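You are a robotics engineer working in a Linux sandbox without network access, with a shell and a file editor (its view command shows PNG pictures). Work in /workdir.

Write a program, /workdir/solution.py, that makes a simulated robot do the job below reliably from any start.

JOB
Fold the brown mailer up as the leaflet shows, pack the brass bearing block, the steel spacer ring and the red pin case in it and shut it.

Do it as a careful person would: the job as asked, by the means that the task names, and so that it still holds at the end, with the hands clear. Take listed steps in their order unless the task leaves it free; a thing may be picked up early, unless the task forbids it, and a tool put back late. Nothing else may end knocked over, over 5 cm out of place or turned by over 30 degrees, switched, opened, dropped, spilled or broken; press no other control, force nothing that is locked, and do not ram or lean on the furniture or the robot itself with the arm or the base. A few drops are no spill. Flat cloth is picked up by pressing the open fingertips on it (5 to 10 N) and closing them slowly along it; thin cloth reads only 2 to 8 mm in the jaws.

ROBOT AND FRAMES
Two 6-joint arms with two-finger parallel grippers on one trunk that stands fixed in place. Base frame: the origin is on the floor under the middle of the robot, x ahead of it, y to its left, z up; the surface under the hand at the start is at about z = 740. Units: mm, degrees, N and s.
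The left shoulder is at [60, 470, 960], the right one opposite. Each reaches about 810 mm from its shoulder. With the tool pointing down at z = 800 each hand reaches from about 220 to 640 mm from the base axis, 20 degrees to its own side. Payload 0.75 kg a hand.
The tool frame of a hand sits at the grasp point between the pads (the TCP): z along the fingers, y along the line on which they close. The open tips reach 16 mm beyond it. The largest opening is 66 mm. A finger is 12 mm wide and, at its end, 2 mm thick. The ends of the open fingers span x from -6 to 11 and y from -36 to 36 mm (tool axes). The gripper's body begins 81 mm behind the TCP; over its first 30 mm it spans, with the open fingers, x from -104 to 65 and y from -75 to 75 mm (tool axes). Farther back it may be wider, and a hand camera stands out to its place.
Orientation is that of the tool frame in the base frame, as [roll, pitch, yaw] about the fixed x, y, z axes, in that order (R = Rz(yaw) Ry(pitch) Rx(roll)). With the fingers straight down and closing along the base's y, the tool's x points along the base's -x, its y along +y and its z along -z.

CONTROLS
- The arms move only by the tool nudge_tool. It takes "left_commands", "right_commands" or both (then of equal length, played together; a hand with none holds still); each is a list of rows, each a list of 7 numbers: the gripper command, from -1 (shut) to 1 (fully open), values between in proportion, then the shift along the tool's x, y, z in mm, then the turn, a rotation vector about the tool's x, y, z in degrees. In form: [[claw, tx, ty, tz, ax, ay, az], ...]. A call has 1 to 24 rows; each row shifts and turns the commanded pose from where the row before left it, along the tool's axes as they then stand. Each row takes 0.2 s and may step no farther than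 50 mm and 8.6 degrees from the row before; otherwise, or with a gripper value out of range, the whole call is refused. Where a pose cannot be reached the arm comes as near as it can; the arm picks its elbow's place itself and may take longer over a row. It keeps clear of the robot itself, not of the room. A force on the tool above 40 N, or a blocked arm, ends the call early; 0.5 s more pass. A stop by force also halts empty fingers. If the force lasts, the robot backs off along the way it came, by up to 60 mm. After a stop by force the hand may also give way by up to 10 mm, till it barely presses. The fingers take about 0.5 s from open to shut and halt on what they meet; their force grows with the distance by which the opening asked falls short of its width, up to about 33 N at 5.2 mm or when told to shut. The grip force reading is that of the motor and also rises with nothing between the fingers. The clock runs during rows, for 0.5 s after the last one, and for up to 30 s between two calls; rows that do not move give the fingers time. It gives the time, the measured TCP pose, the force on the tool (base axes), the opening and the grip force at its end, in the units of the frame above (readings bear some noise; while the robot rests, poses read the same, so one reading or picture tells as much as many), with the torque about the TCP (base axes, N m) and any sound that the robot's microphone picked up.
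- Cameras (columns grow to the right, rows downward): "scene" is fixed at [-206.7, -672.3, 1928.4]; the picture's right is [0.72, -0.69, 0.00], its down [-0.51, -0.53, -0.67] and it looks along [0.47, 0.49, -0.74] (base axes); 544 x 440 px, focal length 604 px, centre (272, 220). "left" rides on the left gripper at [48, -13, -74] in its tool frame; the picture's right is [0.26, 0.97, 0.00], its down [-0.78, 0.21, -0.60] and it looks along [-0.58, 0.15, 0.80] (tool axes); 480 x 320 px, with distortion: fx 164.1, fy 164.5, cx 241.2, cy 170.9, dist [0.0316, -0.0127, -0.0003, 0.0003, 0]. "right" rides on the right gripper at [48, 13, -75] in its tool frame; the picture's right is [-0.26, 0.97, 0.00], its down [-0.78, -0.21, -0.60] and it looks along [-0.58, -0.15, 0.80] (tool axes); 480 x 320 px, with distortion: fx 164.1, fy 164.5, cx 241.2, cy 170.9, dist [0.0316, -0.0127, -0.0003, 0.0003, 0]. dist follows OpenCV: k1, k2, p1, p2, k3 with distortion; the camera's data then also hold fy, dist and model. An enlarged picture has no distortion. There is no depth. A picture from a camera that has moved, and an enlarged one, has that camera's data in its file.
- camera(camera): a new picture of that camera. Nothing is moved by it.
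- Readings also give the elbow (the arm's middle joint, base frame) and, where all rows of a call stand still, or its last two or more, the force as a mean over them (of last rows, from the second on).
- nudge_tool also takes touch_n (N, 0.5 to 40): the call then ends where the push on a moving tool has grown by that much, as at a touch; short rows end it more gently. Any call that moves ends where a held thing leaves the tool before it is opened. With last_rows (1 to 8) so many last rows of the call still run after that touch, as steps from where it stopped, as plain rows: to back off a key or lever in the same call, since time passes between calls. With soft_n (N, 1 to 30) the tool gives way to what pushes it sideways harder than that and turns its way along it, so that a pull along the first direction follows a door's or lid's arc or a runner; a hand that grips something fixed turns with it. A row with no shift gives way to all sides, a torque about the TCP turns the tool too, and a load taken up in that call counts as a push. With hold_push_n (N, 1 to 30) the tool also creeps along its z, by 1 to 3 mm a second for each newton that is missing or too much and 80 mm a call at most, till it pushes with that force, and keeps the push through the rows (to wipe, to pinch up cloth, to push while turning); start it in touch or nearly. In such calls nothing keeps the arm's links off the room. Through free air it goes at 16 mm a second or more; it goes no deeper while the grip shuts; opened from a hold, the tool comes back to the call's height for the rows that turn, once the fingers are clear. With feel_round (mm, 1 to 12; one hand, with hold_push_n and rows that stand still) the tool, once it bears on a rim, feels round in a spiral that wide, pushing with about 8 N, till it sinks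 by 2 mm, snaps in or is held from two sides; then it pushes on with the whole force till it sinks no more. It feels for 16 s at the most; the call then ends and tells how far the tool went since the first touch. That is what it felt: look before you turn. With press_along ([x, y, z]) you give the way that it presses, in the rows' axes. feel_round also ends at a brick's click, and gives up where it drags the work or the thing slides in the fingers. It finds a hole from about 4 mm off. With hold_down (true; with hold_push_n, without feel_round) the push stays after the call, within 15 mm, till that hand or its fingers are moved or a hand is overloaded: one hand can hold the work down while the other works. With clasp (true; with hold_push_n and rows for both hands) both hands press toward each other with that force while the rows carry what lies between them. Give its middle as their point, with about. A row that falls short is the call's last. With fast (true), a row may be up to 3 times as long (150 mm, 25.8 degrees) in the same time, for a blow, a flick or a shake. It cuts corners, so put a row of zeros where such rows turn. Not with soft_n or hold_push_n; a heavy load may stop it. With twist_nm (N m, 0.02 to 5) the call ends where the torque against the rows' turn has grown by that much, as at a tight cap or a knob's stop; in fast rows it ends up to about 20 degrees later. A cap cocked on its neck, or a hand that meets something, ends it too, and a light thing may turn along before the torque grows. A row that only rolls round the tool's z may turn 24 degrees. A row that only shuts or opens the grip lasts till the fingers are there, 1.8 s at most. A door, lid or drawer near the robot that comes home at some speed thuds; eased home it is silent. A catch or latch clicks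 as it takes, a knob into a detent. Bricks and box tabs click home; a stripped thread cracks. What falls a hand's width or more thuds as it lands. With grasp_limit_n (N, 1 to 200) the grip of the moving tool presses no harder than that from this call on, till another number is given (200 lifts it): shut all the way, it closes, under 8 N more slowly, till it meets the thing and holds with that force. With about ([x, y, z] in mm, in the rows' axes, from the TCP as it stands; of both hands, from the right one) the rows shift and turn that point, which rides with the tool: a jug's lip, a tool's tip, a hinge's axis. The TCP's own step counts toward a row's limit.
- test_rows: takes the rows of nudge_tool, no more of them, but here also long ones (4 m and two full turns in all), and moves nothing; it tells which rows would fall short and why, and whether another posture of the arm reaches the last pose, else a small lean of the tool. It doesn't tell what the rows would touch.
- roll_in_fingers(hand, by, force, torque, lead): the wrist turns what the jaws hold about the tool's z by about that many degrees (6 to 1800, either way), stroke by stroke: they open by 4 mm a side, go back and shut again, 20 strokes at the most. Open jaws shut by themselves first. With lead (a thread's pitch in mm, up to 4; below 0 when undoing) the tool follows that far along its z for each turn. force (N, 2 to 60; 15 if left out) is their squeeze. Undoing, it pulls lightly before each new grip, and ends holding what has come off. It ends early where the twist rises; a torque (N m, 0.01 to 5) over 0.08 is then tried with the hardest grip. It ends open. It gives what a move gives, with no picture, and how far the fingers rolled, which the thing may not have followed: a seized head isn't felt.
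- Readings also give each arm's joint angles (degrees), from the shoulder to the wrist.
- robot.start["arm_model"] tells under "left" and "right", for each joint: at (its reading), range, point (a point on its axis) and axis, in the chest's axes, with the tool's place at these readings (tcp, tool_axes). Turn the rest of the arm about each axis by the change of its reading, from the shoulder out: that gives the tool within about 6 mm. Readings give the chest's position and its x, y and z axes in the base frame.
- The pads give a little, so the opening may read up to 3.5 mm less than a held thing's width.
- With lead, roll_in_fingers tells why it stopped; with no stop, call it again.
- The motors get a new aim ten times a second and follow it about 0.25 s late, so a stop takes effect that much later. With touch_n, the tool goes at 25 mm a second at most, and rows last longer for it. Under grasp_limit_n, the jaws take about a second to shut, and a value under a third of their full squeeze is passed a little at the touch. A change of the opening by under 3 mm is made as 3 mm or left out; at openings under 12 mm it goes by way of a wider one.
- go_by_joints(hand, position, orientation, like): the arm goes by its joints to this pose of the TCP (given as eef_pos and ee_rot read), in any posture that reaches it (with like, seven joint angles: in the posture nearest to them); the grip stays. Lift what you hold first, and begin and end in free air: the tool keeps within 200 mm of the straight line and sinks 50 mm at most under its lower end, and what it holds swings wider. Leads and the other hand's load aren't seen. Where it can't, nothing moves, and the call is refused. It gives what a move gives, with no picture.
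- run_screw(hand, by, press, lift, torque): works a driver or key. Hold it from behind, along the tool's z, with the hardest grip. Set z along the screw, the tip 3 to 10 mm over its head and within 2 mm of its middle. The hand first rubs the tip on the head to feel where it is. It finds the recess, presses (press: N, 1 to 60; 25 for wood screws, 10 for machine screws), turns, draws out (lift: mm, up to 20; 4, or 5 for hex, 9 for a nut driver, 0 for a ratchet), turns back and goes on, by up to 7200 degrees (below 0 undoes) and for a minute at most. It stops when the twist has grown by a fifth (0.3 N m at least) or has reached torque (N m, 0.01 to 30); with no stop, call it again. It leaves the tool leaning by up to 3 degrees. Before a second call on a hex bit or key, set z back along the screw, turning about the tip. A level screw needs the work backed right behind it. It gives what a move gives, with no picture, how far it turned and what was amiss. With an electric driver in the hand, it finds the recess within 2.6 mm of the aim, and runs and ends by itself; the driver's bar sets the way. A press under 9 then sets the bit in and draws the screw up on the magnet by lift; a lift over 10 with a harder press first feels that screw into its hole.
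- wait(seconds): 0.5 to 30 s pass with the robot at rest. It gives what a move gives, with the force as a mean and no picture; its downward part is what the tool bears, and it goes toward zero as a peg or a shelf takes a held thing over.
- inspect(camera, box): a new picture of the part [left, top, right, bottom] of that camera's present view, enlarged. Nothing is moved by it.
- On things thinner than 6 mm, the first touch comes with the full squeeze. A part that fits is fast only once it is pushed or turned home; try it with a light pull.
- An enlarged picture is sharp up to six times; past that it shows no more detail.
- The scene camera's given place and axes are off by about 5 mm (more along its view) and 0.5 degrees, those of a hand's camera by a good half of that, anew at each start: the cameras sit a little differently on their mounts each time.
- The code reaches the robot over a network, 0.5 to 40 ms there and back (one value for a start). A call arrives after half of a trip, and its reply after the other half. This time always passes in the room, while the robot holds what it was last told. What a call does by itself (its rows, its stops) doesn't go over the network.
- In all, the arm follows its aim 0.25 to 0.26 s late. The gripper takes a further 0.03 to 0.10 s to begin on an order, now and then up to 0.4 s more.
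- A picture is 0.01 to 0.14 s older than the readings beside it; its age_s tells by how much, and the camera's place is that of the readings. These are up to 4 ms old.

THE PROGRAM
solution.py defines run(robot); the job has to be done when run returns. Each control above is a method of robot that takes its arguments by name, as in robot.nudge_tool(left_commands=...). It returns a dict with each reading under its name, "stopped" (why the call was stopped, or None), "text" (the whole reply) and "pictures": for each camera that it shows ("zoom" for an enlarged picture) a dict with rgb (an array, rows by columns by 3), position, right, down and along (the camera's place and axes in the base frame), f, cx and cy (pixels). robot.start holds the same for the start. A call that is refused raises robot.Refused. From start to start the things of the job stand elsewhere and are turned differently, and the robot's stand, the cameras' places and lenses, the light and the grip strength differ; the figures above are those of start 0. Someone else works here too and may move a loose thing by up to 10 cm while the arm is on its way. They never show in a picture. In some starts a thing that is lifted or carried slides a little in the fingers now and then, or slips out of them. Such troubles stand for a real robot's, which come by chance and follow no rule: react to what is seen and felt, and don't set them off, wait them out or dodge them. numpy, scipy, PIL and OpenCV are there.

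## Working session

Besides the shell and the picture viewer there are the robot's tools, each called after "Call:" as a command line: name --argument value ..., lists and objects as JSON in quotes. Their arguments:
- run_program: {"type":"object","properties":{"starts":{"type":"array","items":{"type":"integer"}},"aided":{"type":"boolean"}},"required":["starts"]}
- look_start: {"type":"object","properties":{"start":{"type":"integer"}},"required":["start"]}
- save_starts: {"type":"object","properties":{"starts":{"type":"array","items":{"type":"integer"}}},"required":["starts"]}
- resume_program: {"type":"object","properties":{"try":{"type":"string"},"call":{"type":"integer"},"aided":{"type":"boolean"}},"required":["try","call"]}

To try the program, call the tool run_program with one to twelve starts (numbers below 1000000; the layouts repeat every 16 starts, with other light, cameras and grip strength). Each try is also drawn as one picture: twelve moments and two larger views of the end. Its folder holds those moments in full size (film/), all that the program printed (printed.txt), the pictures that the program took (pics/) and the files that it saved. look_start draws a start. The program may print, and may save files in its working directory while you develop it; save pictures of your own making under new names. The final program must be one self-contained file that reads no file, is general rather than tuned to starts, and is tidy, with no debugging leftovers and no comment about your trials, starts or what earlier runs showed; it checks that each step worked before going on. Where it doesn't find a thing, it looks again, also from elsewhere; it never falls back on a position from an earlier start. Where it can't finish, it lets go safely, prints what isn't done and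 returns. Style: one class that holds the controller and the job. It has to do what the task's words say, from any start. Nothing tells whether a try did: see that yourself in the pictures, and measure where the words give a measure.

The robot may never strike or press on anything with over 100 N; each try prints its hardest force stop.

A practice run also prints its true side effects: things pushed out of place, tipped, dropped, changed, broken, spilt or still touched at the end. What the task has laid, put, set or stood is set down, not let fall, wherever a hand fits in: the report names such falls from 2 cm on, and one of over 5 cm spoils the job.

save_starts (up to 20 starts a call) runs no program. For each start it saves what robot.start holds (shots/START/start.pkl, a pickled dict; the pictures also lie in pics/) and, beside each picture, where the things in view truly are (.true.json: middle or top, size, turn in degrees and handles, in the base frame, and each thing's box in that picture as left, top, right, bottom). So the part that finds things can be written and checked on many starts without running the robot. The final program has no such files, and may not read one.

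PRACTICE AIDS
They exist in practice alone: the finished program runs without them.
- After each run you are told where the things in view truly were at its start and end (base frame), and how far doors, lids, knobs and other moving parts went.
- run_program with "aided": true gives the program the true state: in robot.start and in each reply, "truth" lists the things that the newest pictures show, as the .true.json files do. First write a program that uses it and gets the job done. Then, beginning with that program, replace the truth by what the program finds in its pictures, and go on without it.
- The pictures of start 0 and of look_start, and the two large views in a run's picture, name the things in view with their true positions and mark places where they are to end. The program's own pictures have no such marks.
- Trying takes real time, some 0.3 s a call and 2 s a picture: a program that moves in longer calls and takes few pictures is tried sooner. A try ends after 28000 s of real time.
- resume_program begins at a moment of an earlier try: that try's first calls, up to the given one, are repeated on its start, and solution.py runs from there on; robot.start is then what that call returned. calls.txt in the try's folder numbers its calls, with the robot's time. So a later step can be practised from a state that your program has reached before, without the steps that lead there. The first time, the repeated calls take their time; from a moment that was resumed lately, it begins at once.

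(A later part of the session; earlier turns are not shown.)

View /workdir/runs/002_start0/film.png

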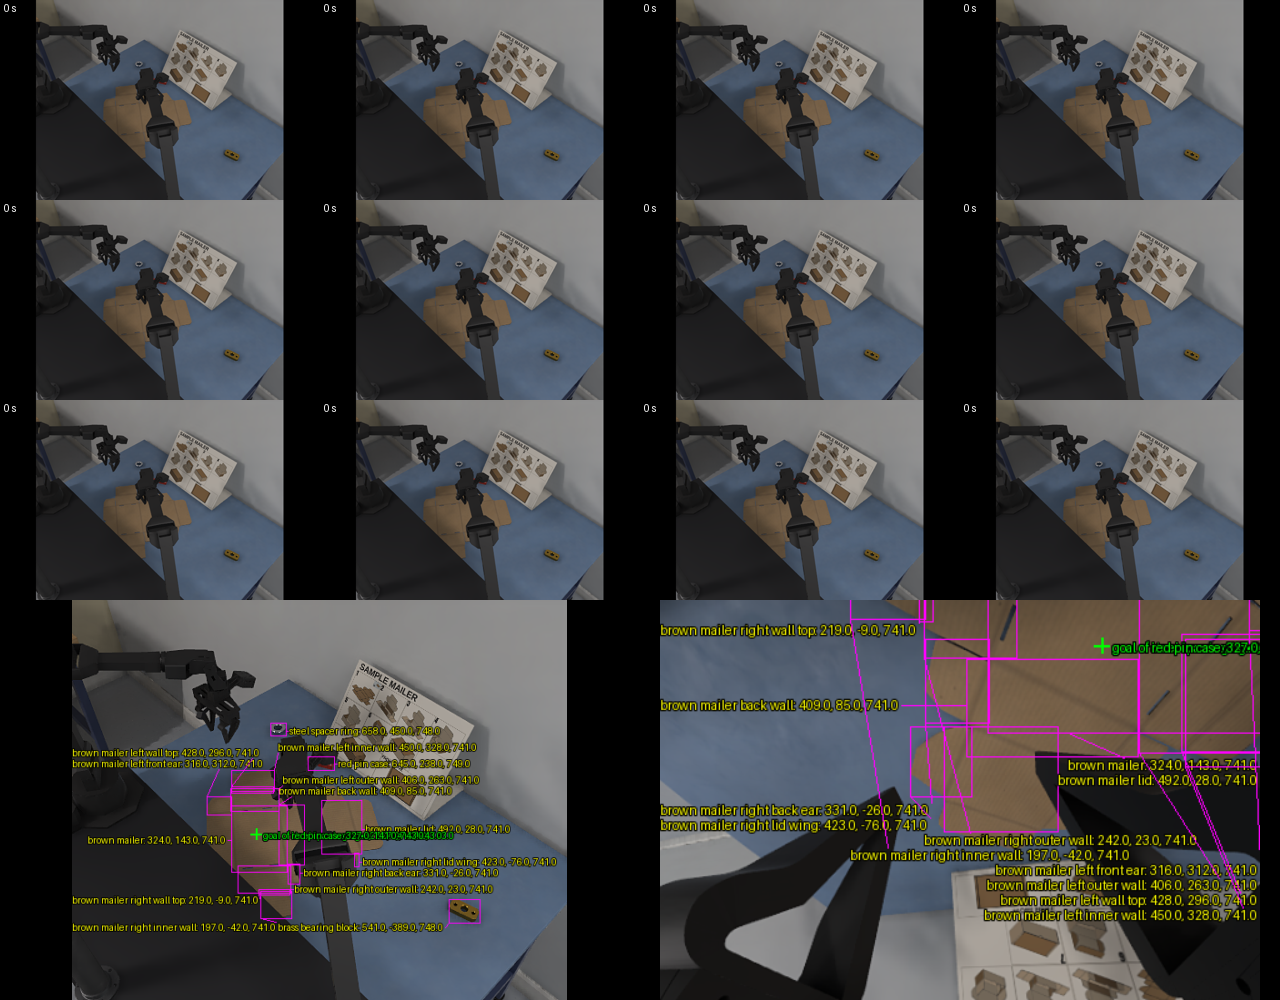

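```bash
cd /workdir && cat > solution.py <<'E'
import numpy as np
def run(robot):
    r=robot.go_by_joints(hand='left',position=[300,520,1050],orientation=[180,0,180])
    print(r['text'])
    r=robot.go_by_joints(hand='right',position=[300,-520,1050],orientation=[180,0,180])
    print(r['text'])
    print(r.keys())
    r=robot.camera(camera='scene')
    print(r['text'])
    for i in range(4):
        for j in range(2):
            x=215+i*45; y=25+j*35+i*6
            robot.inspect(camera='scene',box=[x,y,x+62,y+50])
    robot.inspect(camera='scene',box=[215,85,315,165])
    robot.inspect(camera='scene',box=[295,90,395,170])
    robot.inspect(camera='scene',box=[170,135,430,345])
    robot.inspect(camera='scene',box=[170,135,310,245])
    robot.inspect(camera='scene',box=[170,225,310,335])
    robot.inspect(camera='scene',box=[290,135,430,245])
    robot.inspect(camera='scene',box=[290,235,430,345])
    r=robot.nudge_tool(left_commands=[[1,0,0,0,0,0,0]])
    print(r['text']); print(r['pictures'].keys())
    print(r['truth'])
E
```

```text
(no output)
```

Call:
run_program --starts '[3]' --aided true

```text
start 3: the program ran to its end; ended at 5 s after 19 calls; force stops 0; side effects: none; picture: runs/003_start3/film.png
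truly, at the start (base frame, mm): brown mailer middle [302.0, -67.0, 741.0], turned -84.0 degrees; brass bearing block middle [427.0, -286.0, 748.0], turned -148.0 degrees; brown mailer inside top [306.0, -67.0, 743.0], turned -84.0 degrees; steel spacer ring middle [440.0, 223.0, 748.0], turned -63.0 degrees; red pin case middle [658.0, 313.0, 749.0], turned 143.0 degrees; brown mailer left wall top middle [282.0, 117.0, 741.0], turned to 0.0 degrees (shut 90.0, open 0.0); brown mailer left outer wall middle [286.0, 77.0, 741.0], turned to 0.0 degrees (shut 90.0, open 0.0); brown mailer left back ear middle [388.0, 78.0, 741.0], turned to 0.0 degrees (shut 90.0, open 0.0); brown mailer left inner wall middle [278.0, 156.0, 741.0], turned to 0.0 degrees (shut 90.0, open 0.0); brown mailer right back ear middle [417.0, -190.0, 741.0], turned to 0.0 degrees (shut 90.0, open 0.0); brown mailer right outer wall middle [317.0, -211.0, 741.0], turned to -0.0 degrees (shut 90.0, open 0.0); brown mailer right wall top middle [322.0, -251.0, 741.0], turned to 0.0 degrees (shut 90.0, open 0.0); brown mailer right inner wall middle [326.0, -290.0, 741.0], turned to 0.0 degrees (shut 90.0, open 0.0); brown mailer left front ear middle [186.0, 56.0, 741.0], turned to -0.0 degrees (shut 90.0, open 0.0); brown mailer back wall middle [404.0, -56.0, 741.0], turned to -0.0 degrees (shut 90.0, open 0.0); brown mailer right lid wing middle [519.0, -169.0, 741.0], turned to 0.0 degrees (shut 90.0, open 0.0)
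truly, at the end (base frame, mm): brown mailer middle [302.0, -67.0, 741.0], turned -84.0 degrees; brass bearing block middle [427.0, -286.0, 748.0], turned -148.0 degrees; brown mailer inside top [306.0, -67.0, 743.0], turned -84.0 degrees; steel spacer ring middle [440.0, 223.0, 748.0], turned -63.0 degrees; red pin case middle [658.0, 313.0, 749.0], turned 143.0 degrees; brown mailer right inner wall middle [326.0, -290.0, 741.0], turned to 0.0 degrees (shut 90.0, open 0.0); brown mailer right wall top middle [322.0, -251.0, 741.0], turned to 0.0 degrees (shut 90.0, open 0.0); brown mailer right outer wall middle [317.0, -211.0, 741.0], turned to -0.0 degrees (shut 90.0, open 0.0); brown mailer right front ear middle [215.0, -212.0, 741.0], turned to -0.0 degrees (shut 90.0, open 0.0)
truly, parts that move: brown mailer left wall top turns from 90 (shut) to 0 (open) degrees: 0 at the start, 0 to 0 on the way, 0 at the end; brown mailer left outer wall turns from 90 (shut) to 0 (open) degrees: 0 at the start, 0 to 0 on the way, 0 at the end; brown mailer left back ear turns from 90 (shut) to 0 (open) degrees: 0 at the start, 0 to 0 on the way, 0 at the end; brown mailer left inner wall turns from 90 (shut) to 0 (open) degrees: 0 at the start, 0 to 0 on the way, 0 at the end; brown mailer right back ear turns from 90 (shut) to 0 (open) degrees: 0 at the start, 0 to 0 on the way, 0 at the end; brown mailer right outer wall turns from 90 (shut) to 0 (open) degrees: -0 at the start, -0 to -0 on the way, -0 at the end; brown mailer right wall top turns from 90 (shut) to 0 (open) degrees: 0 at the start, 0 to 0 on the way, 0 at the end; brown mailer right inner wall turns from 90 (shut) to 0 (open) degrees: 0 at the start, 0 to 0 on the way, 0 at the end
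ipper_force', 'right_joint angles', 'right_elbow', 'chest position', 'chest axes', 'truth', 'pictures'])
taken
time: 5.2
left_eef_pos: [301.1, 518.9, 1045.7]
left_ee_rot: [-179.9, -1.0, 179.8]
left_contact_force: [6.0, -0.4, 1.3]
left_mean force: [5.97, -0.31, 2.13]
left_ft_torque: [0.03, -0.06, 0.06]
left_grip_width: 66.1
left_gripper_force: 0.1
left_joint angles: [-11.4, -20.6, 0.0, 113.7, -0.1, 87.9, -11.6]
left_elbow: [11.1, 460.0, 1261.9]
right_eef_pos: [301.4, -518.9, 1045.7]
right_ee_rot: [179.9, -0.8, -179.8]
right_contact_force: [7.0, -0.3, 2.0]
right_mean force: [6.56, 0.2, 2.32]
right_ft_torque: [-0.07, -0.07, -0.12]
right_grip_width: 66.1
right_gripper_force: 0.1
right_joint angles: [-11.4, -20.7, 0.0, 113.8, -0.1, 87.7, -11.6]
right_elbow: [10.9, -459.9, 1261.8]
left joints allow a turn about the tool's z of: [160.0, -180.0]
chest position: [0.0, 0.0, 960.2]
chest axes: [[1.0, 0.0, 0.0], [0.0, 1.0, 0.0], [0.0, 0.0, 1.0]]
dict_keys([])
[{'name': 'brown mailer', 'centre': [302.0, -67.0, 741.0], 'size': [216.0, 133.0, 3.0], 'yaw': -84.0, 'tilt': 0, 'foot_top_z': [740.0, 743.0]}, {'name': 'brass bearing block', 'centre': [427.0, -286.0, 748.0], 'size': [70.0, 34.0, 16.0], 'yaw': -148.0, 'tilt': 0, 'foot_top_z': [740.0, 756.0]}, {'name': 'brown mailer inside', 'top': [306.0, -67.0, 743.0], 'size': [172.0, 106.0], 'yaw': -84.0}, {'name': 'steel spacer ring', 'centre': [440.0, 223.0, 748.0], 'size': [50.0, 50.0, 16.0], 'yaw': -63.0, 'tilt': 0, 'foot_top_z': [740.0, 756.0]}, {'name': 'red pin case', 'centre': [658.0, 313.0, 749.0], 'size': [92.0, 18.0, 18.0], 'yaw': 143.0, 'tilt': 0, 'foot_top_z': [740.0, 758.0]}, {'name': 'brown mailer right inner wall', 'centre': [326.0, -290.0, 741.0], 'handles': [[329.0, -318.0, 741.0]], 'moves': 'turns', 'axis': [-0.99, -0.11,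 0.0], 'pivot': [322.0, -254.0, 741.0], 'now': 0.0, 'shut_open': [90.0, 0.0]}, {'name': 'brown mailer right wall top', 'centre': [322.0, -251.0, 741.0], 'moves': 'turns', 'axis': [-0.99, -0.11, 0.0], 'pivot': [321.0, -247.0, 741.0], 'now': 0.0, 'shut_open': [90.0, 0.0]}, {'name': 'brown mailer right outer wall', 'centre': [317.0, -211.0, 741.0], 'moves': 'turns', 'axis': [-0.99, -0.11, 0.0], 'pivot': [313.0, -175.0, 741.0], 'now': -0.0, 'shut_open': [90.0, 0.0]}, {'name': 'brown mailer right front ear', 'centre': [215.0, -212.0, 741.0], 'handles': [[222.0, -236.0, 741.0]], 'moves': 'turns', 'axis': [-0.99, -0.11, 0.0], 'pivot': [210.0, -182.0, 741.0], 'now': -0.0, 'shut_open': [90.0, 0.0]}]
```

```bash
cd /workdir && ls runs/003_start3/pics; cat runs/003_start3/printed.txt | head -60; cat > sheet.py <<'E'
import sys
from PIL import Image
out=sys.argv[1]; cols=int(sys.argv[2]); fs=sys.argv[3:]
ims=[Image.open(f).convert('RGB') for f in fs]
W=max(i.size[0] for i in ims);H=max(i.size[1] for i in ims)
rows=(len(ims)+cols-1)//cols
S=Image.new('RGB',(W*cols,H*rows))
for k,i in enumerate(ims): S.paste(i,((k%cols)*W,(k//cols)*H))
S.save(out)
E
python3 sheet.py pics/a.png 3 $(ls runs/003_start3/pics/*zoom.png | head -10)
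python3 sheet.py pics/b.png 3 $(ls runs/003_start3/pics/*zoom.png | tail -5) $(ls runs/003_start3/pics/*scene.png | tail -1)
```

```text
000_left.json
000_left.png
000_right.json
000_right.png
000_scene.json
000_scene.png
003_scene.json
003_scene.png
004_zoom.json
004_zoom.png
005_zoom.json
005_zoom.png
006_zoom.json
006_zoom.png
007_zoom.json
007_zoom.png
008_zoom.json
008_zoom.png
009_zoom.json
009_zoom.png
010_zoom.json
010_zoom.png
011_zoom.json
011_zoom.png
012_zoom.json
012_zoom.png
013_zoom.json
013_zoom.png
014_zoom.json
014_zoom.png
015_zoom.json
015_zoom.png
016_zoom.json
016_zoom.png
017_zoom.json
017_zoom.png
018_zoom.json
018_zoom.png
time: 2.0
left_eef_pos: [301.6, 518.9, 1046.0]
left_ee_rot: [-179.9, -1.0, 179.8]
left_contact_force: [6.9, 0.1, 2.6]
left_ft_torque: [-0.01, -0.1, 0.07]
left_grip_width: 66.1
left_gripper_force: 0.0
left_joint angles: [-11.4, -20.5, 0.0, 113.6, -0.1, 87.9, -11.6]
left_elbow: [11.1, 460.0, 1261.9]
right_eef_pos: [377.1, -178.5, 992.8]
right_ee_rot: [-179.0, -1.0, -179.8]
right_contact_force: [-4.1, -3.2, -1.9]
right_ft_torque: [0.13, -0.05, 0.02]
right_grip_width: 66.1
right_gripper_force: 0.2
right_joint angles: [42.6, 15.6, 0.0, 82.1, 0.0, 83.8, 42.3]
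right_elbow: [162.0, -376.1, 1233.0]
chest position: [0.0, 0.0, 960.2]
chest axes: [[1.0, 0.0001, 0.0], [-0.0001, 1.0, 0.0], [0.0, 0.0, 1.0]]
time: 3.8
left_eef_pos: [301.3, 518.9, 1045.8]
left_ee_rot: [-179.9, -1.0, 179.8]
left_contact_force: [5.3, -0.1, 2.3]
left_ft_torque: [-0.03, -0.07, 0.11]
left_grip_width: 66.1
left_gripper_force: 0.1
left_joint angles: [-11.4, -20.6, 0.0, 113.7, -0.1, 87.9, -11.6]
left_elbow: [11.1, 460.0, 1261.9]
right_eef_pos: [301.7, -519.1, 1046.0]
right_ee_rot: [180.0, -0.7, -179.9]
right_contact_force: [7.0, 0.1, 2.9]
right_ft_torque: [-0.1, -0.1, -0.1]
right_grip_width: 66.1
right_gripper_force: 0.0
right_joint angles: [-11.4, -20.7, 0.0, 113.7, -0.1, 87.7, -11.5]
right_elbow: [10.9, -459.9, 1261.8]
chest position: [0.0, 0.0, 960.2]
chest axes: [[1.0, -0.0001, 0.0], [0.0001, 1.0, 0.0], [0.0, 0.0, 1.0]]
dict_keys(['stopped', 'text', 'time', 'left_eef_pos', 'left_ee_rot', 'left_contact_force', 'left_ft_torque', 'left_grip_width', 'left_gripper_force', 'left_joint angles', 'left_elbow', 'right_eef_pos', 'right_ee_rot', 'right_contact_force', 'right_ft_torque', 'right_grip_width', 'right_gripper_force', 'right_joint angles', 'right_elbow', 'chest position', 'chest axes', 'truth', 'pictures'])
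taken
time: 5.2
left_eef_pos: [301.1, 518.9, 1045.7]
left_ee_rot: [-179.9, -1.0, 179.8]
left_contact_force: [6.0, -0.4, 1.3]
left_mean force: [5.97, -0.31, 2.13]
left_ft_torque: [0.03, -0.06, 0.06]
left_grip_width: 66.1
left_gripper_force: 0.1
left_joint angles: [-11.4, -20.6, 0.0, 113.7, -0.1, 87.9, -11.6]
left_elbow: [11.1, 460.0, 1261.9]
right_eef_pos: [301.4, -518.9, 1045.7]
right_ee_rot: [179.9, -0.8, -179.8]
right_contact_force: [7.0, -0.3, 2.0]
right_mean force: [6.56, 0.2, 2.32]
right_ft_torque: [-0.07, -0.07, -0.12]
right_grip_width: 66.1
right_gripper_force: 0.1
right_joint angles: [-11.4, -20.7, 0.0, 113.8, -0.1, 87.7, -11.6]
right_elbow: [10.9, -459.9, 1261.8]
left joints allow a turn about the tool's z of: [160.0, -180.0]
```

View /workdir/pics/a.png

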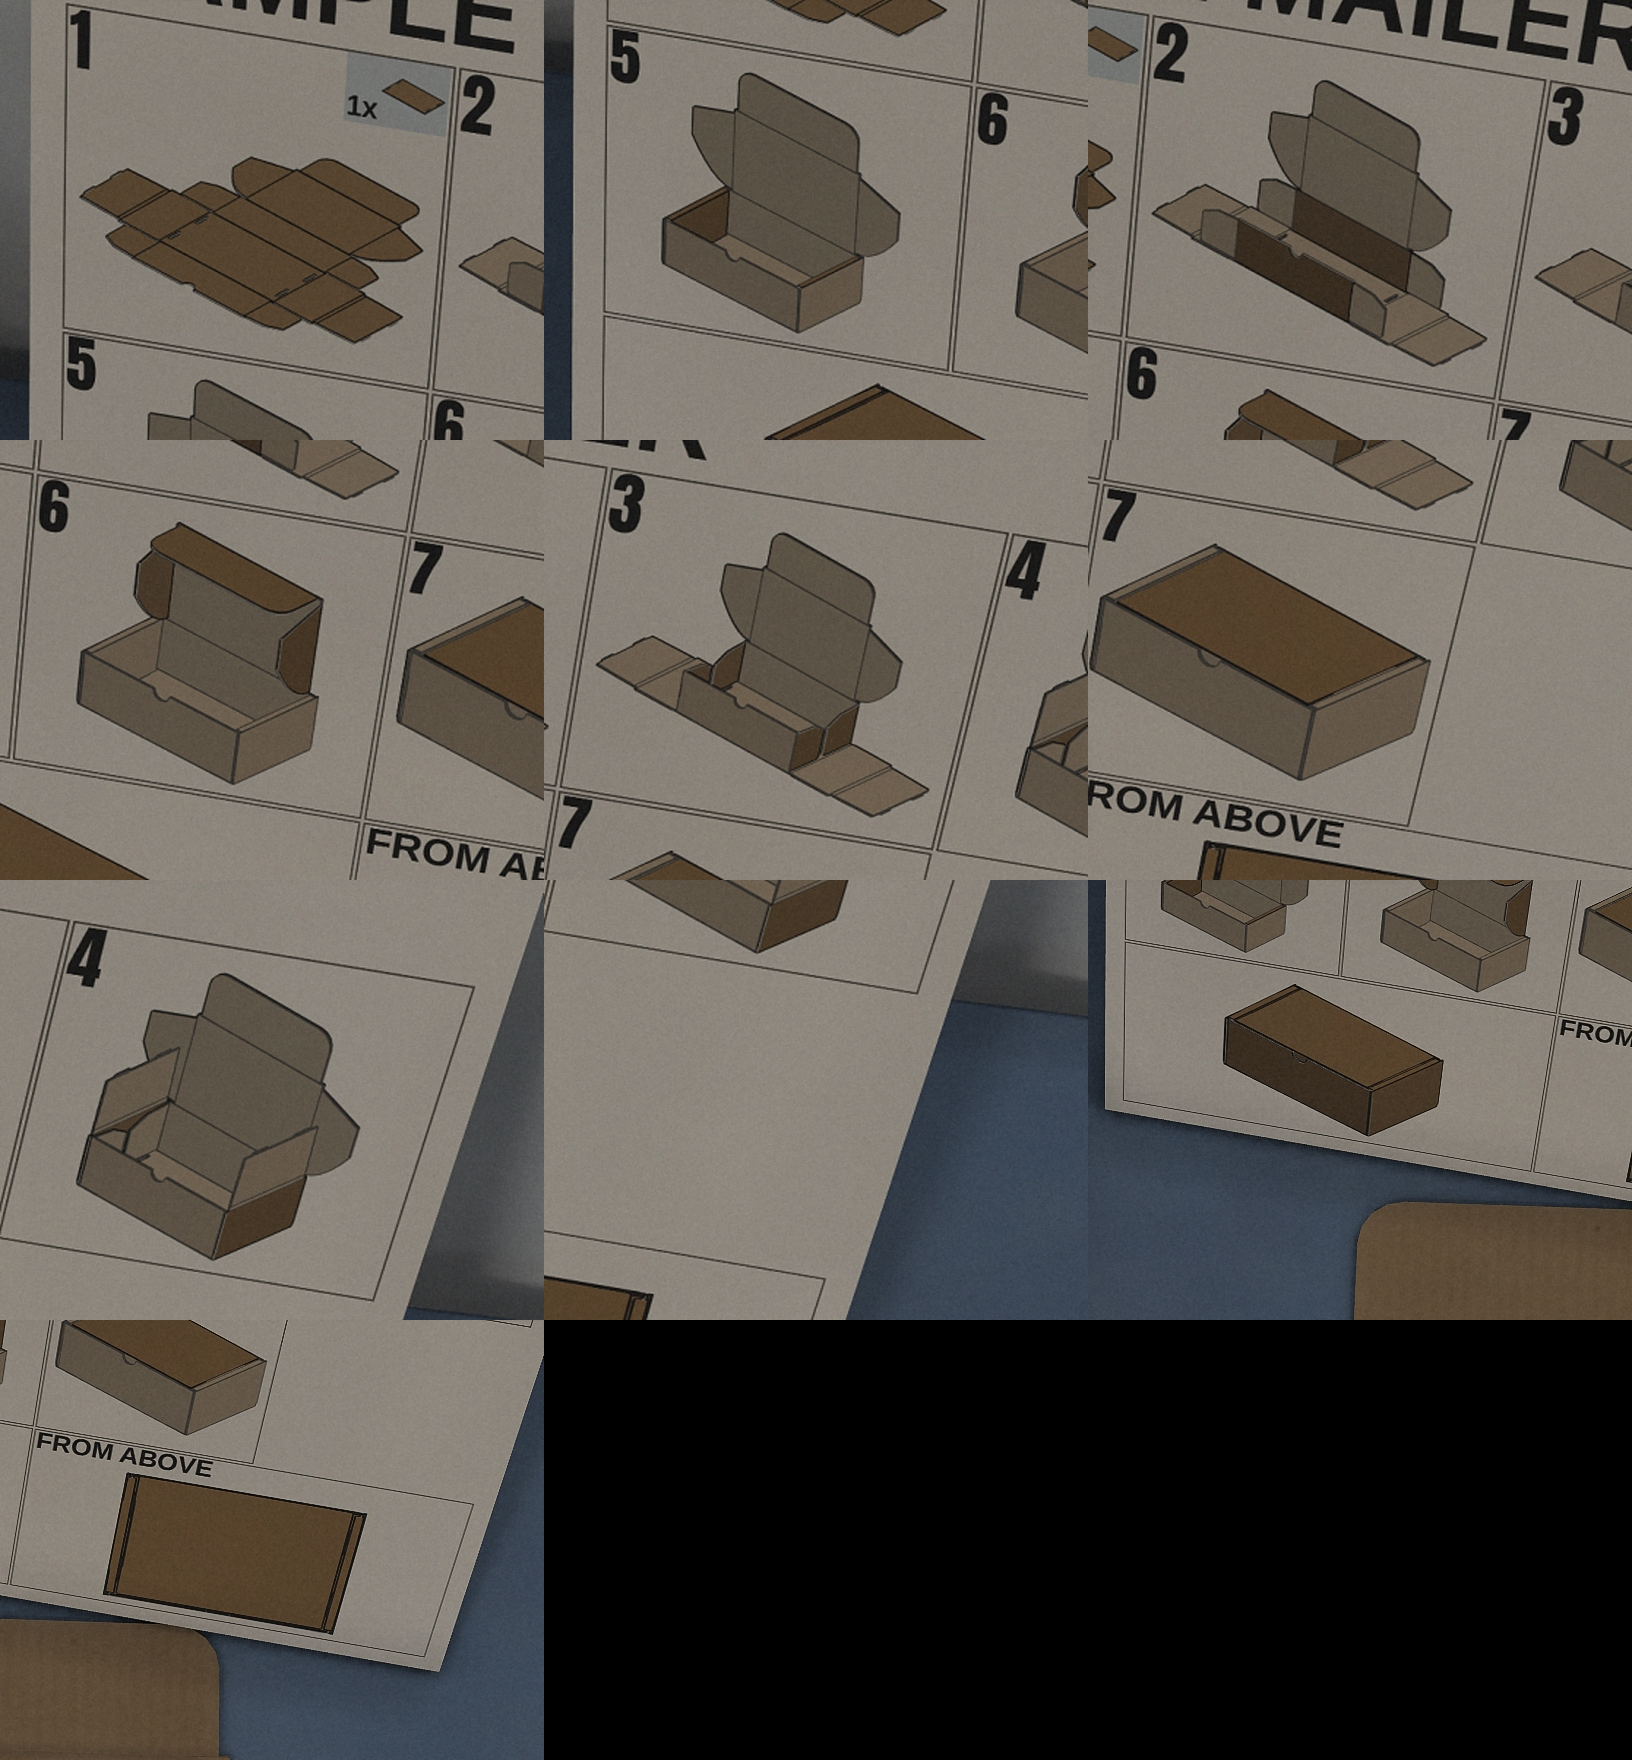

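View /workdir/pics/b.png

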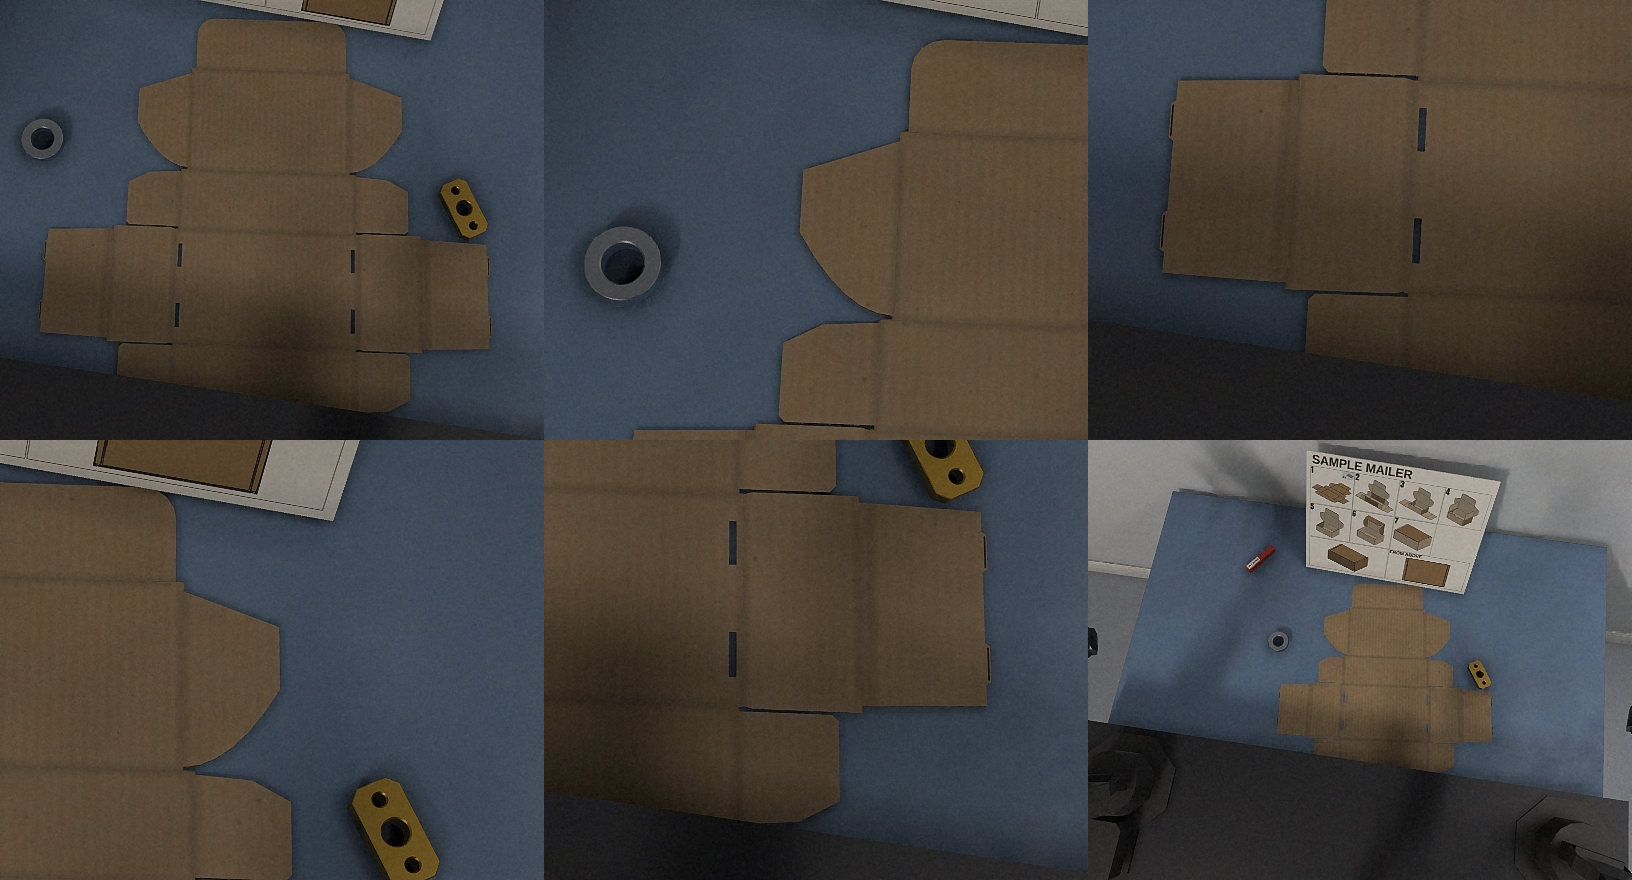

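```bash
cd /workdir && cat > geo.py <<'E'
import json,numpy as np,collections
acc=collections.defaultdict(list)
for s in range(16):
    d={}
    for c in ['scene','left','right']:
        for t in json.load(open(f'shots/{s}/pics/000_{c}.true.json'))['things']: d[t['name']]=t
    m=d['brown mailer']; 
    # refine yaw by pivots
    a=np.radians(m['yaw']+90)
    if 'brown mailer left inner wall' in d and 'brown mailer right inner wall' in d:
        v=np.array(d['brown mailer left inner wall']['handles'][0])-np.array(d['brown mailer right inner wall']['handles'][0])
        a=np.arctan2(v[1],v[0])-np.pi/2
    R=np.array([[np.cos(a),-np.sin(a),0],[np.sin(a),np.cos(a),0],[0,0,1]])
    c=np.array(m['centre']); c[2]=740
    for n,t in d.items():
        if not n.startswith('brown'): continue
        for k in ['centre','top','pivot']:
            if k in t: acc[n,k].append(R.T@(np.array(t[k])-c))
        if 'axis' in t: acc[n,'axis'].append(R.T@np.array(t['axis']))
        for h in t.get('handles',[]): acc[n,'handle'].append(R.T@(np.array(h)-c))
        if 'shut_open' in t: acc[n,'so'].append(t['shut_open']+[0])
for k in sorted(acc): print(k,len(acc[k]),np.round(np.mean(acc[k],0),1),np.round(np.std(acc[k],0),1))
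E
python3 geo.py
```

```text
('brown mailer', 'centre') 16 [0. 0. 1.] [0. 0. 0.]
('brown mailer back wall', 'axis') 16 [ 0. -1.  0.] [0. 0. 0.]
('brown mailer back wall', 'centre') 16 [103.1   0.3   1. ] [0.4 0.6 0. ]
('brown mailer back wall', 'pivot') 16 [66.5  0.   1. ] [0.3 0.4 0. ]
('brown mailer back wall', 'so') 16 [90.  0.  0.] [0. 0. 0.]
('brown mailer front wall', 'axis') 6 [-0.  1.  0.] [0. 0. 0.]
('brown mailer front wall', 'centre') 6 [-102.7   -0.3    1. ] [0.4 0.5 0. ]
('brown mailer front wall', 'pivot') 6 [-66.5  -0.3   1. ] [0.5 0.5 0. ]
('brown mailer front wall', 'so') 6 [90.  0.  0.] [0. 0. 0.]
('brown mailer inside', 'top') 16 [4.2 0.  3. ] [0.3 0.2 0. ]
('brown mailer left back ear', 'axis') 13 [1. 0. 0.] [0. 0. 0.]
('brown mailer left back ear', 'centre') 13 [101.7 135.1   1. ] [0.7 0.4 0. ]
('brown mailer left back ear', 'handle') 13 [ 97.7 159.5   1. ] [0.8 0.5 0. ]
('brown mailer left back ear', 'pivot') 13 [103.9 105.    1. ] [0.7 0.5 0. ]
('brown mailer left back ear', 'so') 13 [90.  0.  0.] [0. 0. 0.]
('brown mailer left front ear', 'axis') 12 [1. 0. 0.] [0. 0. 0.]
('brown mailer left front ear', 'centre') 12 [-101.6  135.     1. ] [0.7 0.5 0. ]
('brown mailer left front ear', 'handle') 12 [-97.9 159.2   1. ] [0.7 0.5 0. ]
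('brown mailer left front ear', 'pivot') 12 [-103.9  104.8    1. ] [0.6 0.5 0. ]
('brown mailer left front ear', 'so') 12 [90.  0.  0.] [0. 0. 0.]
('brown mailer left inner wall', 'axis') 14 [1. 0. 0.] [0. 0. 0.]
('brown mailer left inner wall', 'centre') 14 [-1.00e-01  2.24e+02  1.00e+00] [0.9 0.3 0. ]
('brown mailer left inner wall', 'handle') 14 [-1.000e-01  2.524e+02  1.000e+00] [0.9 0.5 0. ]
('brown mailer left inner wall', 'pivot') 14 [-1.00e-01  1.88e+02  1.00e+00] [0.7 0.5 0. ]
('brown mailer left inner wall', 'so') 14 [90.  0.  0.] [0. 0. 0.]
('brown mailer left lid wing', 'axis') 6 [1. 0. 0.] [0. 0. 0.]
('brown mailer left lid wing', 'centre') 6 [204.9 125.1   1. ] [0.8 0.8 0. ]
('brown mailer left lid wing', 'handle') 6 [218.2 153.5   1. ] [0.9 1.1 0. ]
('brown mailer left lid wing', 'pivot') 6 [202.7  97.6   1. ] [0.8 0.8 0. ]
('brown mailer left lid wing', 'so') 6 [90.  0.  0.] [0. 0. 0.]
('brown mailer left outer wall', 'axis') 14 [1. 0. 0.] [0. 0. 0.]
('brown mailer left outer wall', 'centre') 14 [  0. 145.   1.] [0.7 0.3 0. ]
('brown mailer left outer wall', 'pivot') 14 [1.000e-01 1.084e+02 1.000e+00] [0.6 0.4 0. ]
('brown mailer left outer wall', 'so') 14 [90.  0.  0.] [0. 0. 0.]
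('brown mailer left wall top', 'axis') 15 [1. 0. 0.] [0. 0. 0.]
('brown mailer left wall top', 'centre') 15 [  0.  184.9   1. ] [0.7 0.5 0. ]
('brown mailer left wall top', 'pivot') 15 [ -0.  181.3   1. ] [0.9 0.4 0. ]
('brown mailer left wall top', 'so') 15 [90.  0.  0.] [0. 0. 0.]
('brown mailer lid', 'axis') 6 [ 0. -1.  0.] [0. 0. 0.]
('brown mailer lid', 'centre') 6 [204.5   0.5   1. ] [0.5 1.  0. ]
('brown mailer lid', 'pivot') 6 [139.8   0.4   1. ] [0.2 0.5 0. ]
('brown mailer lid', 'so') 6 [90.  0.  0.] [0. 0. 0.]
('brown mailer right back ear', 'axis') 16 [-1. -0.  0.] [0. 0. 0.]
('brown mailer right back ear', 'centre') 16 [ 101.9 -135.     1. ] [0.5 0.4 0. ]
('brown mailer right back ear', 'handle') 16 [  98.  -159.4    1. ] [0.5 0.6 0. ]
('brown mailer right back ear', 'pivot') 16 [ 103.9 -104.6    1. ] [0.4 0.4 0. ]
('brown mailer right back ear', 'so') 16 [90.  0.  0.] [0. 0. 0.]
('brown mailer right front ear', 'axis') 8 [-1.  0.  0.] [0. 0. 0.]
('brown mailer right front ear', 'centre') 8 [-101.7 -135.     1. ] [0.3 0.8 0. ]
('brown mailer right front ear', 'handle') 8 [ -97.8 -159.6    1. ] [0.6 0.6 0. ]
('brown mailer right front ear', 'pivot') 8 [-103.8 -104.9    1. ] [0.2 0.6 0. ]
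('brown mailer right front ear', 'so') 8 [90.  0.  0.] [0. 0. 0.]
('brown mailer right inner wall', 'axis') 12 [-1. -0.  0.] [0. 0. 0.]
('brown mailer right inner wall', 'centre') 12 [ 1.000e-01 -2.243e+02  1.000e+00] [0.7 0.4 0. ]
('brown mailer right inner wall', 'handle') 12 [ 2.000e-01 -2.524e+02  1.000e+00] [0.4 0.3 0. ]
('brown mailer right inner wall', 'pivot') 12 [ 1.000e-01 -1.882e+02  1.000e+00] [0.5 0.3 0. ]
('brown mailer right inner wall', 'so') 12 [90.  0.  0.] [0. 0. 0.]
('brown mailer right lid wing', 'axis') 6 [-1. -0.  0.] [0. 0. 0.]
('brown mailer right lid wing', 'centre') 6 [ 205.5 -124.2    1. ] [0.6 0.5 0. ]
('brown mailer right lid wing', 'handle') 6 [ 218.7 -152.7    1. ] [0.5 0.5 0. ]
('brown mailer right lid wing', 'pivot') 6 [203.  -96.9   1. ] [0.4 0.6 0. ]
('brown mailer right lid wing', 'so') 6 [90.  0.  0.] [0. 0. 0.]
('brown mailer right outer wall', 'axis') 16 [-1. -0.  0.] [0. 0. 0.]
('brown mailer right outer wall', 'centre') 16 [   0.2 -144.9    1. ] [0.6 0.5 0. ]
('brown mailer right outer wall', 'pivot') 16 [   0.2 -108.3    1. ] [0.5 0.3 0. ]
('brown mailer right outer wall', 'so') 16 [90.  0.  0.] [0. 0. 0.]
('brown mailer right wall top', 'axis') 15 [-1. -0.  0.] [0. 0. 0.]
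('brown mailer right wall top', 'centre') 15 [   0.3 -184.9    1. ] [0.7 0.3 0. ]
('brown mailer right wall top', 'pivot') 15 [   0.2 -181.3    1. ] [0.6 0.4 0. ]
('brown mailer right wall top', 'so') 15 [90.  0.  0.] [0. 0. 0.]
('brown mailer tuck flap', 'axis') 1 [ 0. -1.  0.] [0. 0. 0.]
('brown mailer tuck flap', 'centre') 1 [302.8   1.3   1. ] [0. 0. 0.]
('brown mailer tuck flap', 'handle') 1 [327.4   1.9   1. ] [0. 0. 0.]
('brown mailer tuck flap', 'pivot') 1 [268.8   1.4   1. ] [0. 0. 0.]
('brown mailer tuck flap', 'so') 1 [90.  0.  0.] [0. 0. 0.]
```

```bash
cd /workdir && pip list 2>/dev/null | head -40; which gcc g++ cc; cat > solution.py <<'E'
import numpy as np, pickle
from scipy.spatial.transform import Rotation as Rot
def rpy(x,z):
    x=np.array(x,float);z=np.array(z,float)
    return Rot.from_matrix(np.c_[x,np.cross(z,x),z]).as_euler('xyz',degrees=True).tolist()
def run(robot):
    cam=robot.start['pictures']['scene']
    log=[]
    def zoom(p,half):
        d=np.array(p)-cam['position']; z=d@cam['along']
        u=cam['cx']+cam['f']*(d@cam['right'])/z; v=cam['cy']+cam['f']*(d@cam['down'])/z
        h=half*cam['f']/z
        r=robot.inspect(camera='scene',box=[u-h*1.236,v-h,u+h*1.236,v+h])
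        log.append(r)
    r=robot.go_by_joints(hand='right',position=[300,-520,1050],orientation=[180,0,180])
    for g in (1,-1):
      for x in ([1,0,0],[0,0,1],[0,0,-1]):
        try:
            r=robot.go_by_joints(hand='left',position=[330,-20,1050],orientation=rpy(x,[0,-1,0]))
        except robot.Refused as e:
            print('refused',e); continue
        r=robot.nudge_tool(left_commands=[[g,0,0,0,0,0,0]]*3)
        print(r['left_eef_pos'],r['left_ee_rot'],r['left_joint angles'],r['left_grip_width'])
        log.append(r)
        zoom([330,60,1050],130)
        zoom([330,10,1050],60)
    pickle.dump(log,open('log.pkl','wb'))
E
```

```text
which: no gcc in (/usr/local/sbin:/usr/local/bin:/usr/sbin:/usr/bin:/sbin:/bin)
which: no g++ in (/usr/local/sbin:/usr/local/bin:/usr/sbin:/usr/bin:/sbin:/bin)
which: no cc in (/usr/local/sbin:/usr/local/bin:/usr/sbin:/usr/bin:/sbin:/bin)
```

Call:
run_program --starts '[3]'

```text
start 3: the program ran to its end; ended at 27 s after 25 calls; force stops 0; side effects: none; picture: runs/004_start3/film.png
truly, at the start (base frame, mm): brown mailer middle [302.0, -67.0, 741.0], turned -84.0 degrees; brass bearing block middle [427.0, -286.0, 748.0], turned -148.0 degrees; brown mailer inside top [306.0, -67.0, 743.0], turned -84.0 degrees; steel spacer ring middle [440.0, 223.0, 748.0], turned -63.0 degrees; red pin case middle [658.0, 313.0, 749.0], turned 143.0 degrees; brown mailer left wall top middle [282.0, 117.0, 741.0], turned to 0.0 degrees (shut 90.0, open 0.0); brown mailer left outer wall middle [286.0, 77.0, 741.0], turned to 0.0 degrees (shut 90.0, open 0.0); brown mailer left back ear middle [388.0, 78.0, 741.0], turned to 0.0 degrees (shut 90.0, open 0.0); brown mailer left inner wall middle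 [278.0, 156.0, 741.0], turned to 0.0 degrees (shut 90.0, open 0.0); brown mailer right back ear middle [417.0, -190.0, 741.0], turned to 0.0 degrees (shut 90.0, open 0.0); brown mailer right outer wall middle [317.0, -211.0, 741.0], turned to -0.0 degrees (shut 90.0, open 0.0); brown mailer right wall top middle [322.0, -251.0, 741.0], turned to 0.0 degrees (shut 90.0, open 0.0); brown mailer right inner wall middle [326.0, -290.0, 741.0], turned to 0.0 degrees (shut 90.0, open 0.0); brown mailer left front ear middle [186.0, 56.0, 741.0], turned to -0.0 degrees (shut 90.0, open 0.0); brown mailer back wall middle [404.0, -56.0, 741.0], turned to -0.0 degrees (shut 90.0, open 0.0); brown mailer right lid wing middle [519.0, -169.0, 741.0], turned to 0.0 degrees (shut 90.0, open 0.0)
truly, at the end (base frame, mm): brown mailer middle [302.0, -67.0, 741.0], turned -84.0 degrees; brass bearing block middle [427.0, -286.0, 748.0], turned -148.0 degrees; brown mailer inside top [306.0, -67.0, 743.0], turned -84.0 degrees; steel spacer ring middle [440.0, 223.0, 748.0], turned -63.0 degrees; red pin case middle [658.0, 313.0, 749.0], turned 143.0 degrees; brown mailer back wall middle [404.0, -56.0, 741.0], turned to -0.0 degrees (shut 90.0, open 0.0); brown mailer left outer wall middle [286.0, 77.0, 741.0], turned to 0.0 degrees (shut 90.0, open 0.0); brown mailer left back ear middle [388.0, 78.0, 741.0], turned to 0.0 degrees (shut 90.0, open 0.0); brown mailer front wall middle [200.0, -78.0, 741.0], turned to 0.0 degrees (shut 90.0, open 0.0); brown mailer left wall top middle [282.0, 117.0, 741.0], turned to 0.0 degrees (shut 90.0, open 0.0); brown mailer left front ear middle [186.0, 56.0, 741.0], turned to -0.0 degrees (shut 90.0, open 0.0); brown mailer left inner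 wall middle [278.0, 156.0, 741.0], turned to 0.0 degrees (shut 90.0, open 0.0); brown mailer lid middle [505.0, -45.0, 741.0], turned to -0.0 degrees (shut 90.0, open 0.0); brown mailer right outer wall middle [317.0, -211.0, 741.0], turned to -0.0 degrees (shut 90.0, open 0.0); brown mailer right back ear middle [417.0, -190.0, 741.0], turned to 0.0 degrees (shut 90.0, open 0.0); brown mailer left lid wing middle [492.0, 79.0, 741.0], turned to 0.0 degrees (shut 90.0, open 0.0)
truly, parts that move: brown mailer left wall top turns from 90 (shut) to 0 (open) degrees: 0 at the start, 0 to 0 on the way, 0 at the end; brown mailer left outer wall turns from 90 (shut) to 0 (open) degrees: 0 at the start, 0 to 0 on the way, 0 at the end; brown mailer left back ear turns from 90 (shut) to 0 (open) degrees: 0 at the start, 0 to 0 on the way, 0 at the end; brown mailer left inner wall turns from 90 (shut) to 0 (open) degrees: 0 at the start, 0 to 0 on the way, 0 at the end; brown mailer right back ear turns from 90 (shut) to 0 (open) degrees: 0 at the start, 0 to 0 on the way, 0 at the end; brown mailer right outer wall turns from 90 (shut) to 0 (open) degrees: -0 at the start, -0 to -0 on the way, -0 at the end; brown mailer right wall top turns from 90 (shut) to 0 (open) degrees: 0 at the start, 0 to 0 on the way, 0 at the end; brown mailer right inner wall turns from 90 (shut) to 0 (open) degrees: 0 at the start, 0 to 0 on the way, 0 at the end
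[326.5, -21.6, 1042.3] [91.0, 0.0, -0.3] [47.5, 19.1, 0.0, 107.2, 121.8, 53.0, 133.2] 66.1
[327.6, -21.0, 1042.4] [138.4, -88.9, -48.6] [47.3, 19.2, 0.0, 107.3, 122.0, 53.4, 43.6] 66.1
[327.6, -20.6, 1040.5] [-138.9, 88.6, 130.8] [47.3, 19.3, 0.0, 107.3, 121.6, 53.3, -136.0] 66.1
[328.1, -20.7, 1040.2] [91.2, 0.4, -0.3] [47.3, 19.3, 0.0, 107.3, 121.6, 53.2, 133.4] 0.0
[329.2, -20.5, 1040.6] [133.4, -88.5, -43.4] [47.2, 19.4, 0.0, 107.3, 122.1, 53.2, 43.9] 0.0
[328.4, -20.5, 1040.4] [-138.9, 88.8, 130.9] [47.2, 19.4, 0.0, 107.3, 121.8, 53.4, -136.3] 0.0
```

```bash
cd /workdir && ls runs/004_start3/; python3 sheet.py pics/a.png 3 $(ls runs/004_start3/pics/*zoom.png | awk 'NR%2==1'); python3 sheet.py pics/b.png 3 $(ls runs/004_start3/pics/*zoom.png | awk 'NR%2==0'); python3 -m pip list 2>/dev/null; ls $(python3 -c "import numpy,os;print(os.path.dirname(os.path.dirname(numpy.__file__)))")
```

```text
calls.txt
film
film.png
log.pkl
pics
printed.txt
solution.py
OpenGL
PIL
__pycache__
absl
absl_py-2.2.2.dist-info
etils
etils-1.12.0.dist-info
fsspec
fsspec-2024.12.0.dist-info
glfw
glfw-2.10.0.dist-info
importlib_resources
importlib_resources-6.4.4.dist-info
mujoco
mujoco-3.10.0.dist-info
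mujoco.libs
numpy
numpy-2.3.5.dist-info
numpy.libs
pillow-12.3.0.dist-info
pillow.libs
pyopengl-3.1.10.dist-info
scipy
scipy-1.16.1.dist-info
scipy.libs
typing_extensions-4.15.0.dist-info
typing_extensions.py
zipp
zipp-3.21.0.dist-info
```

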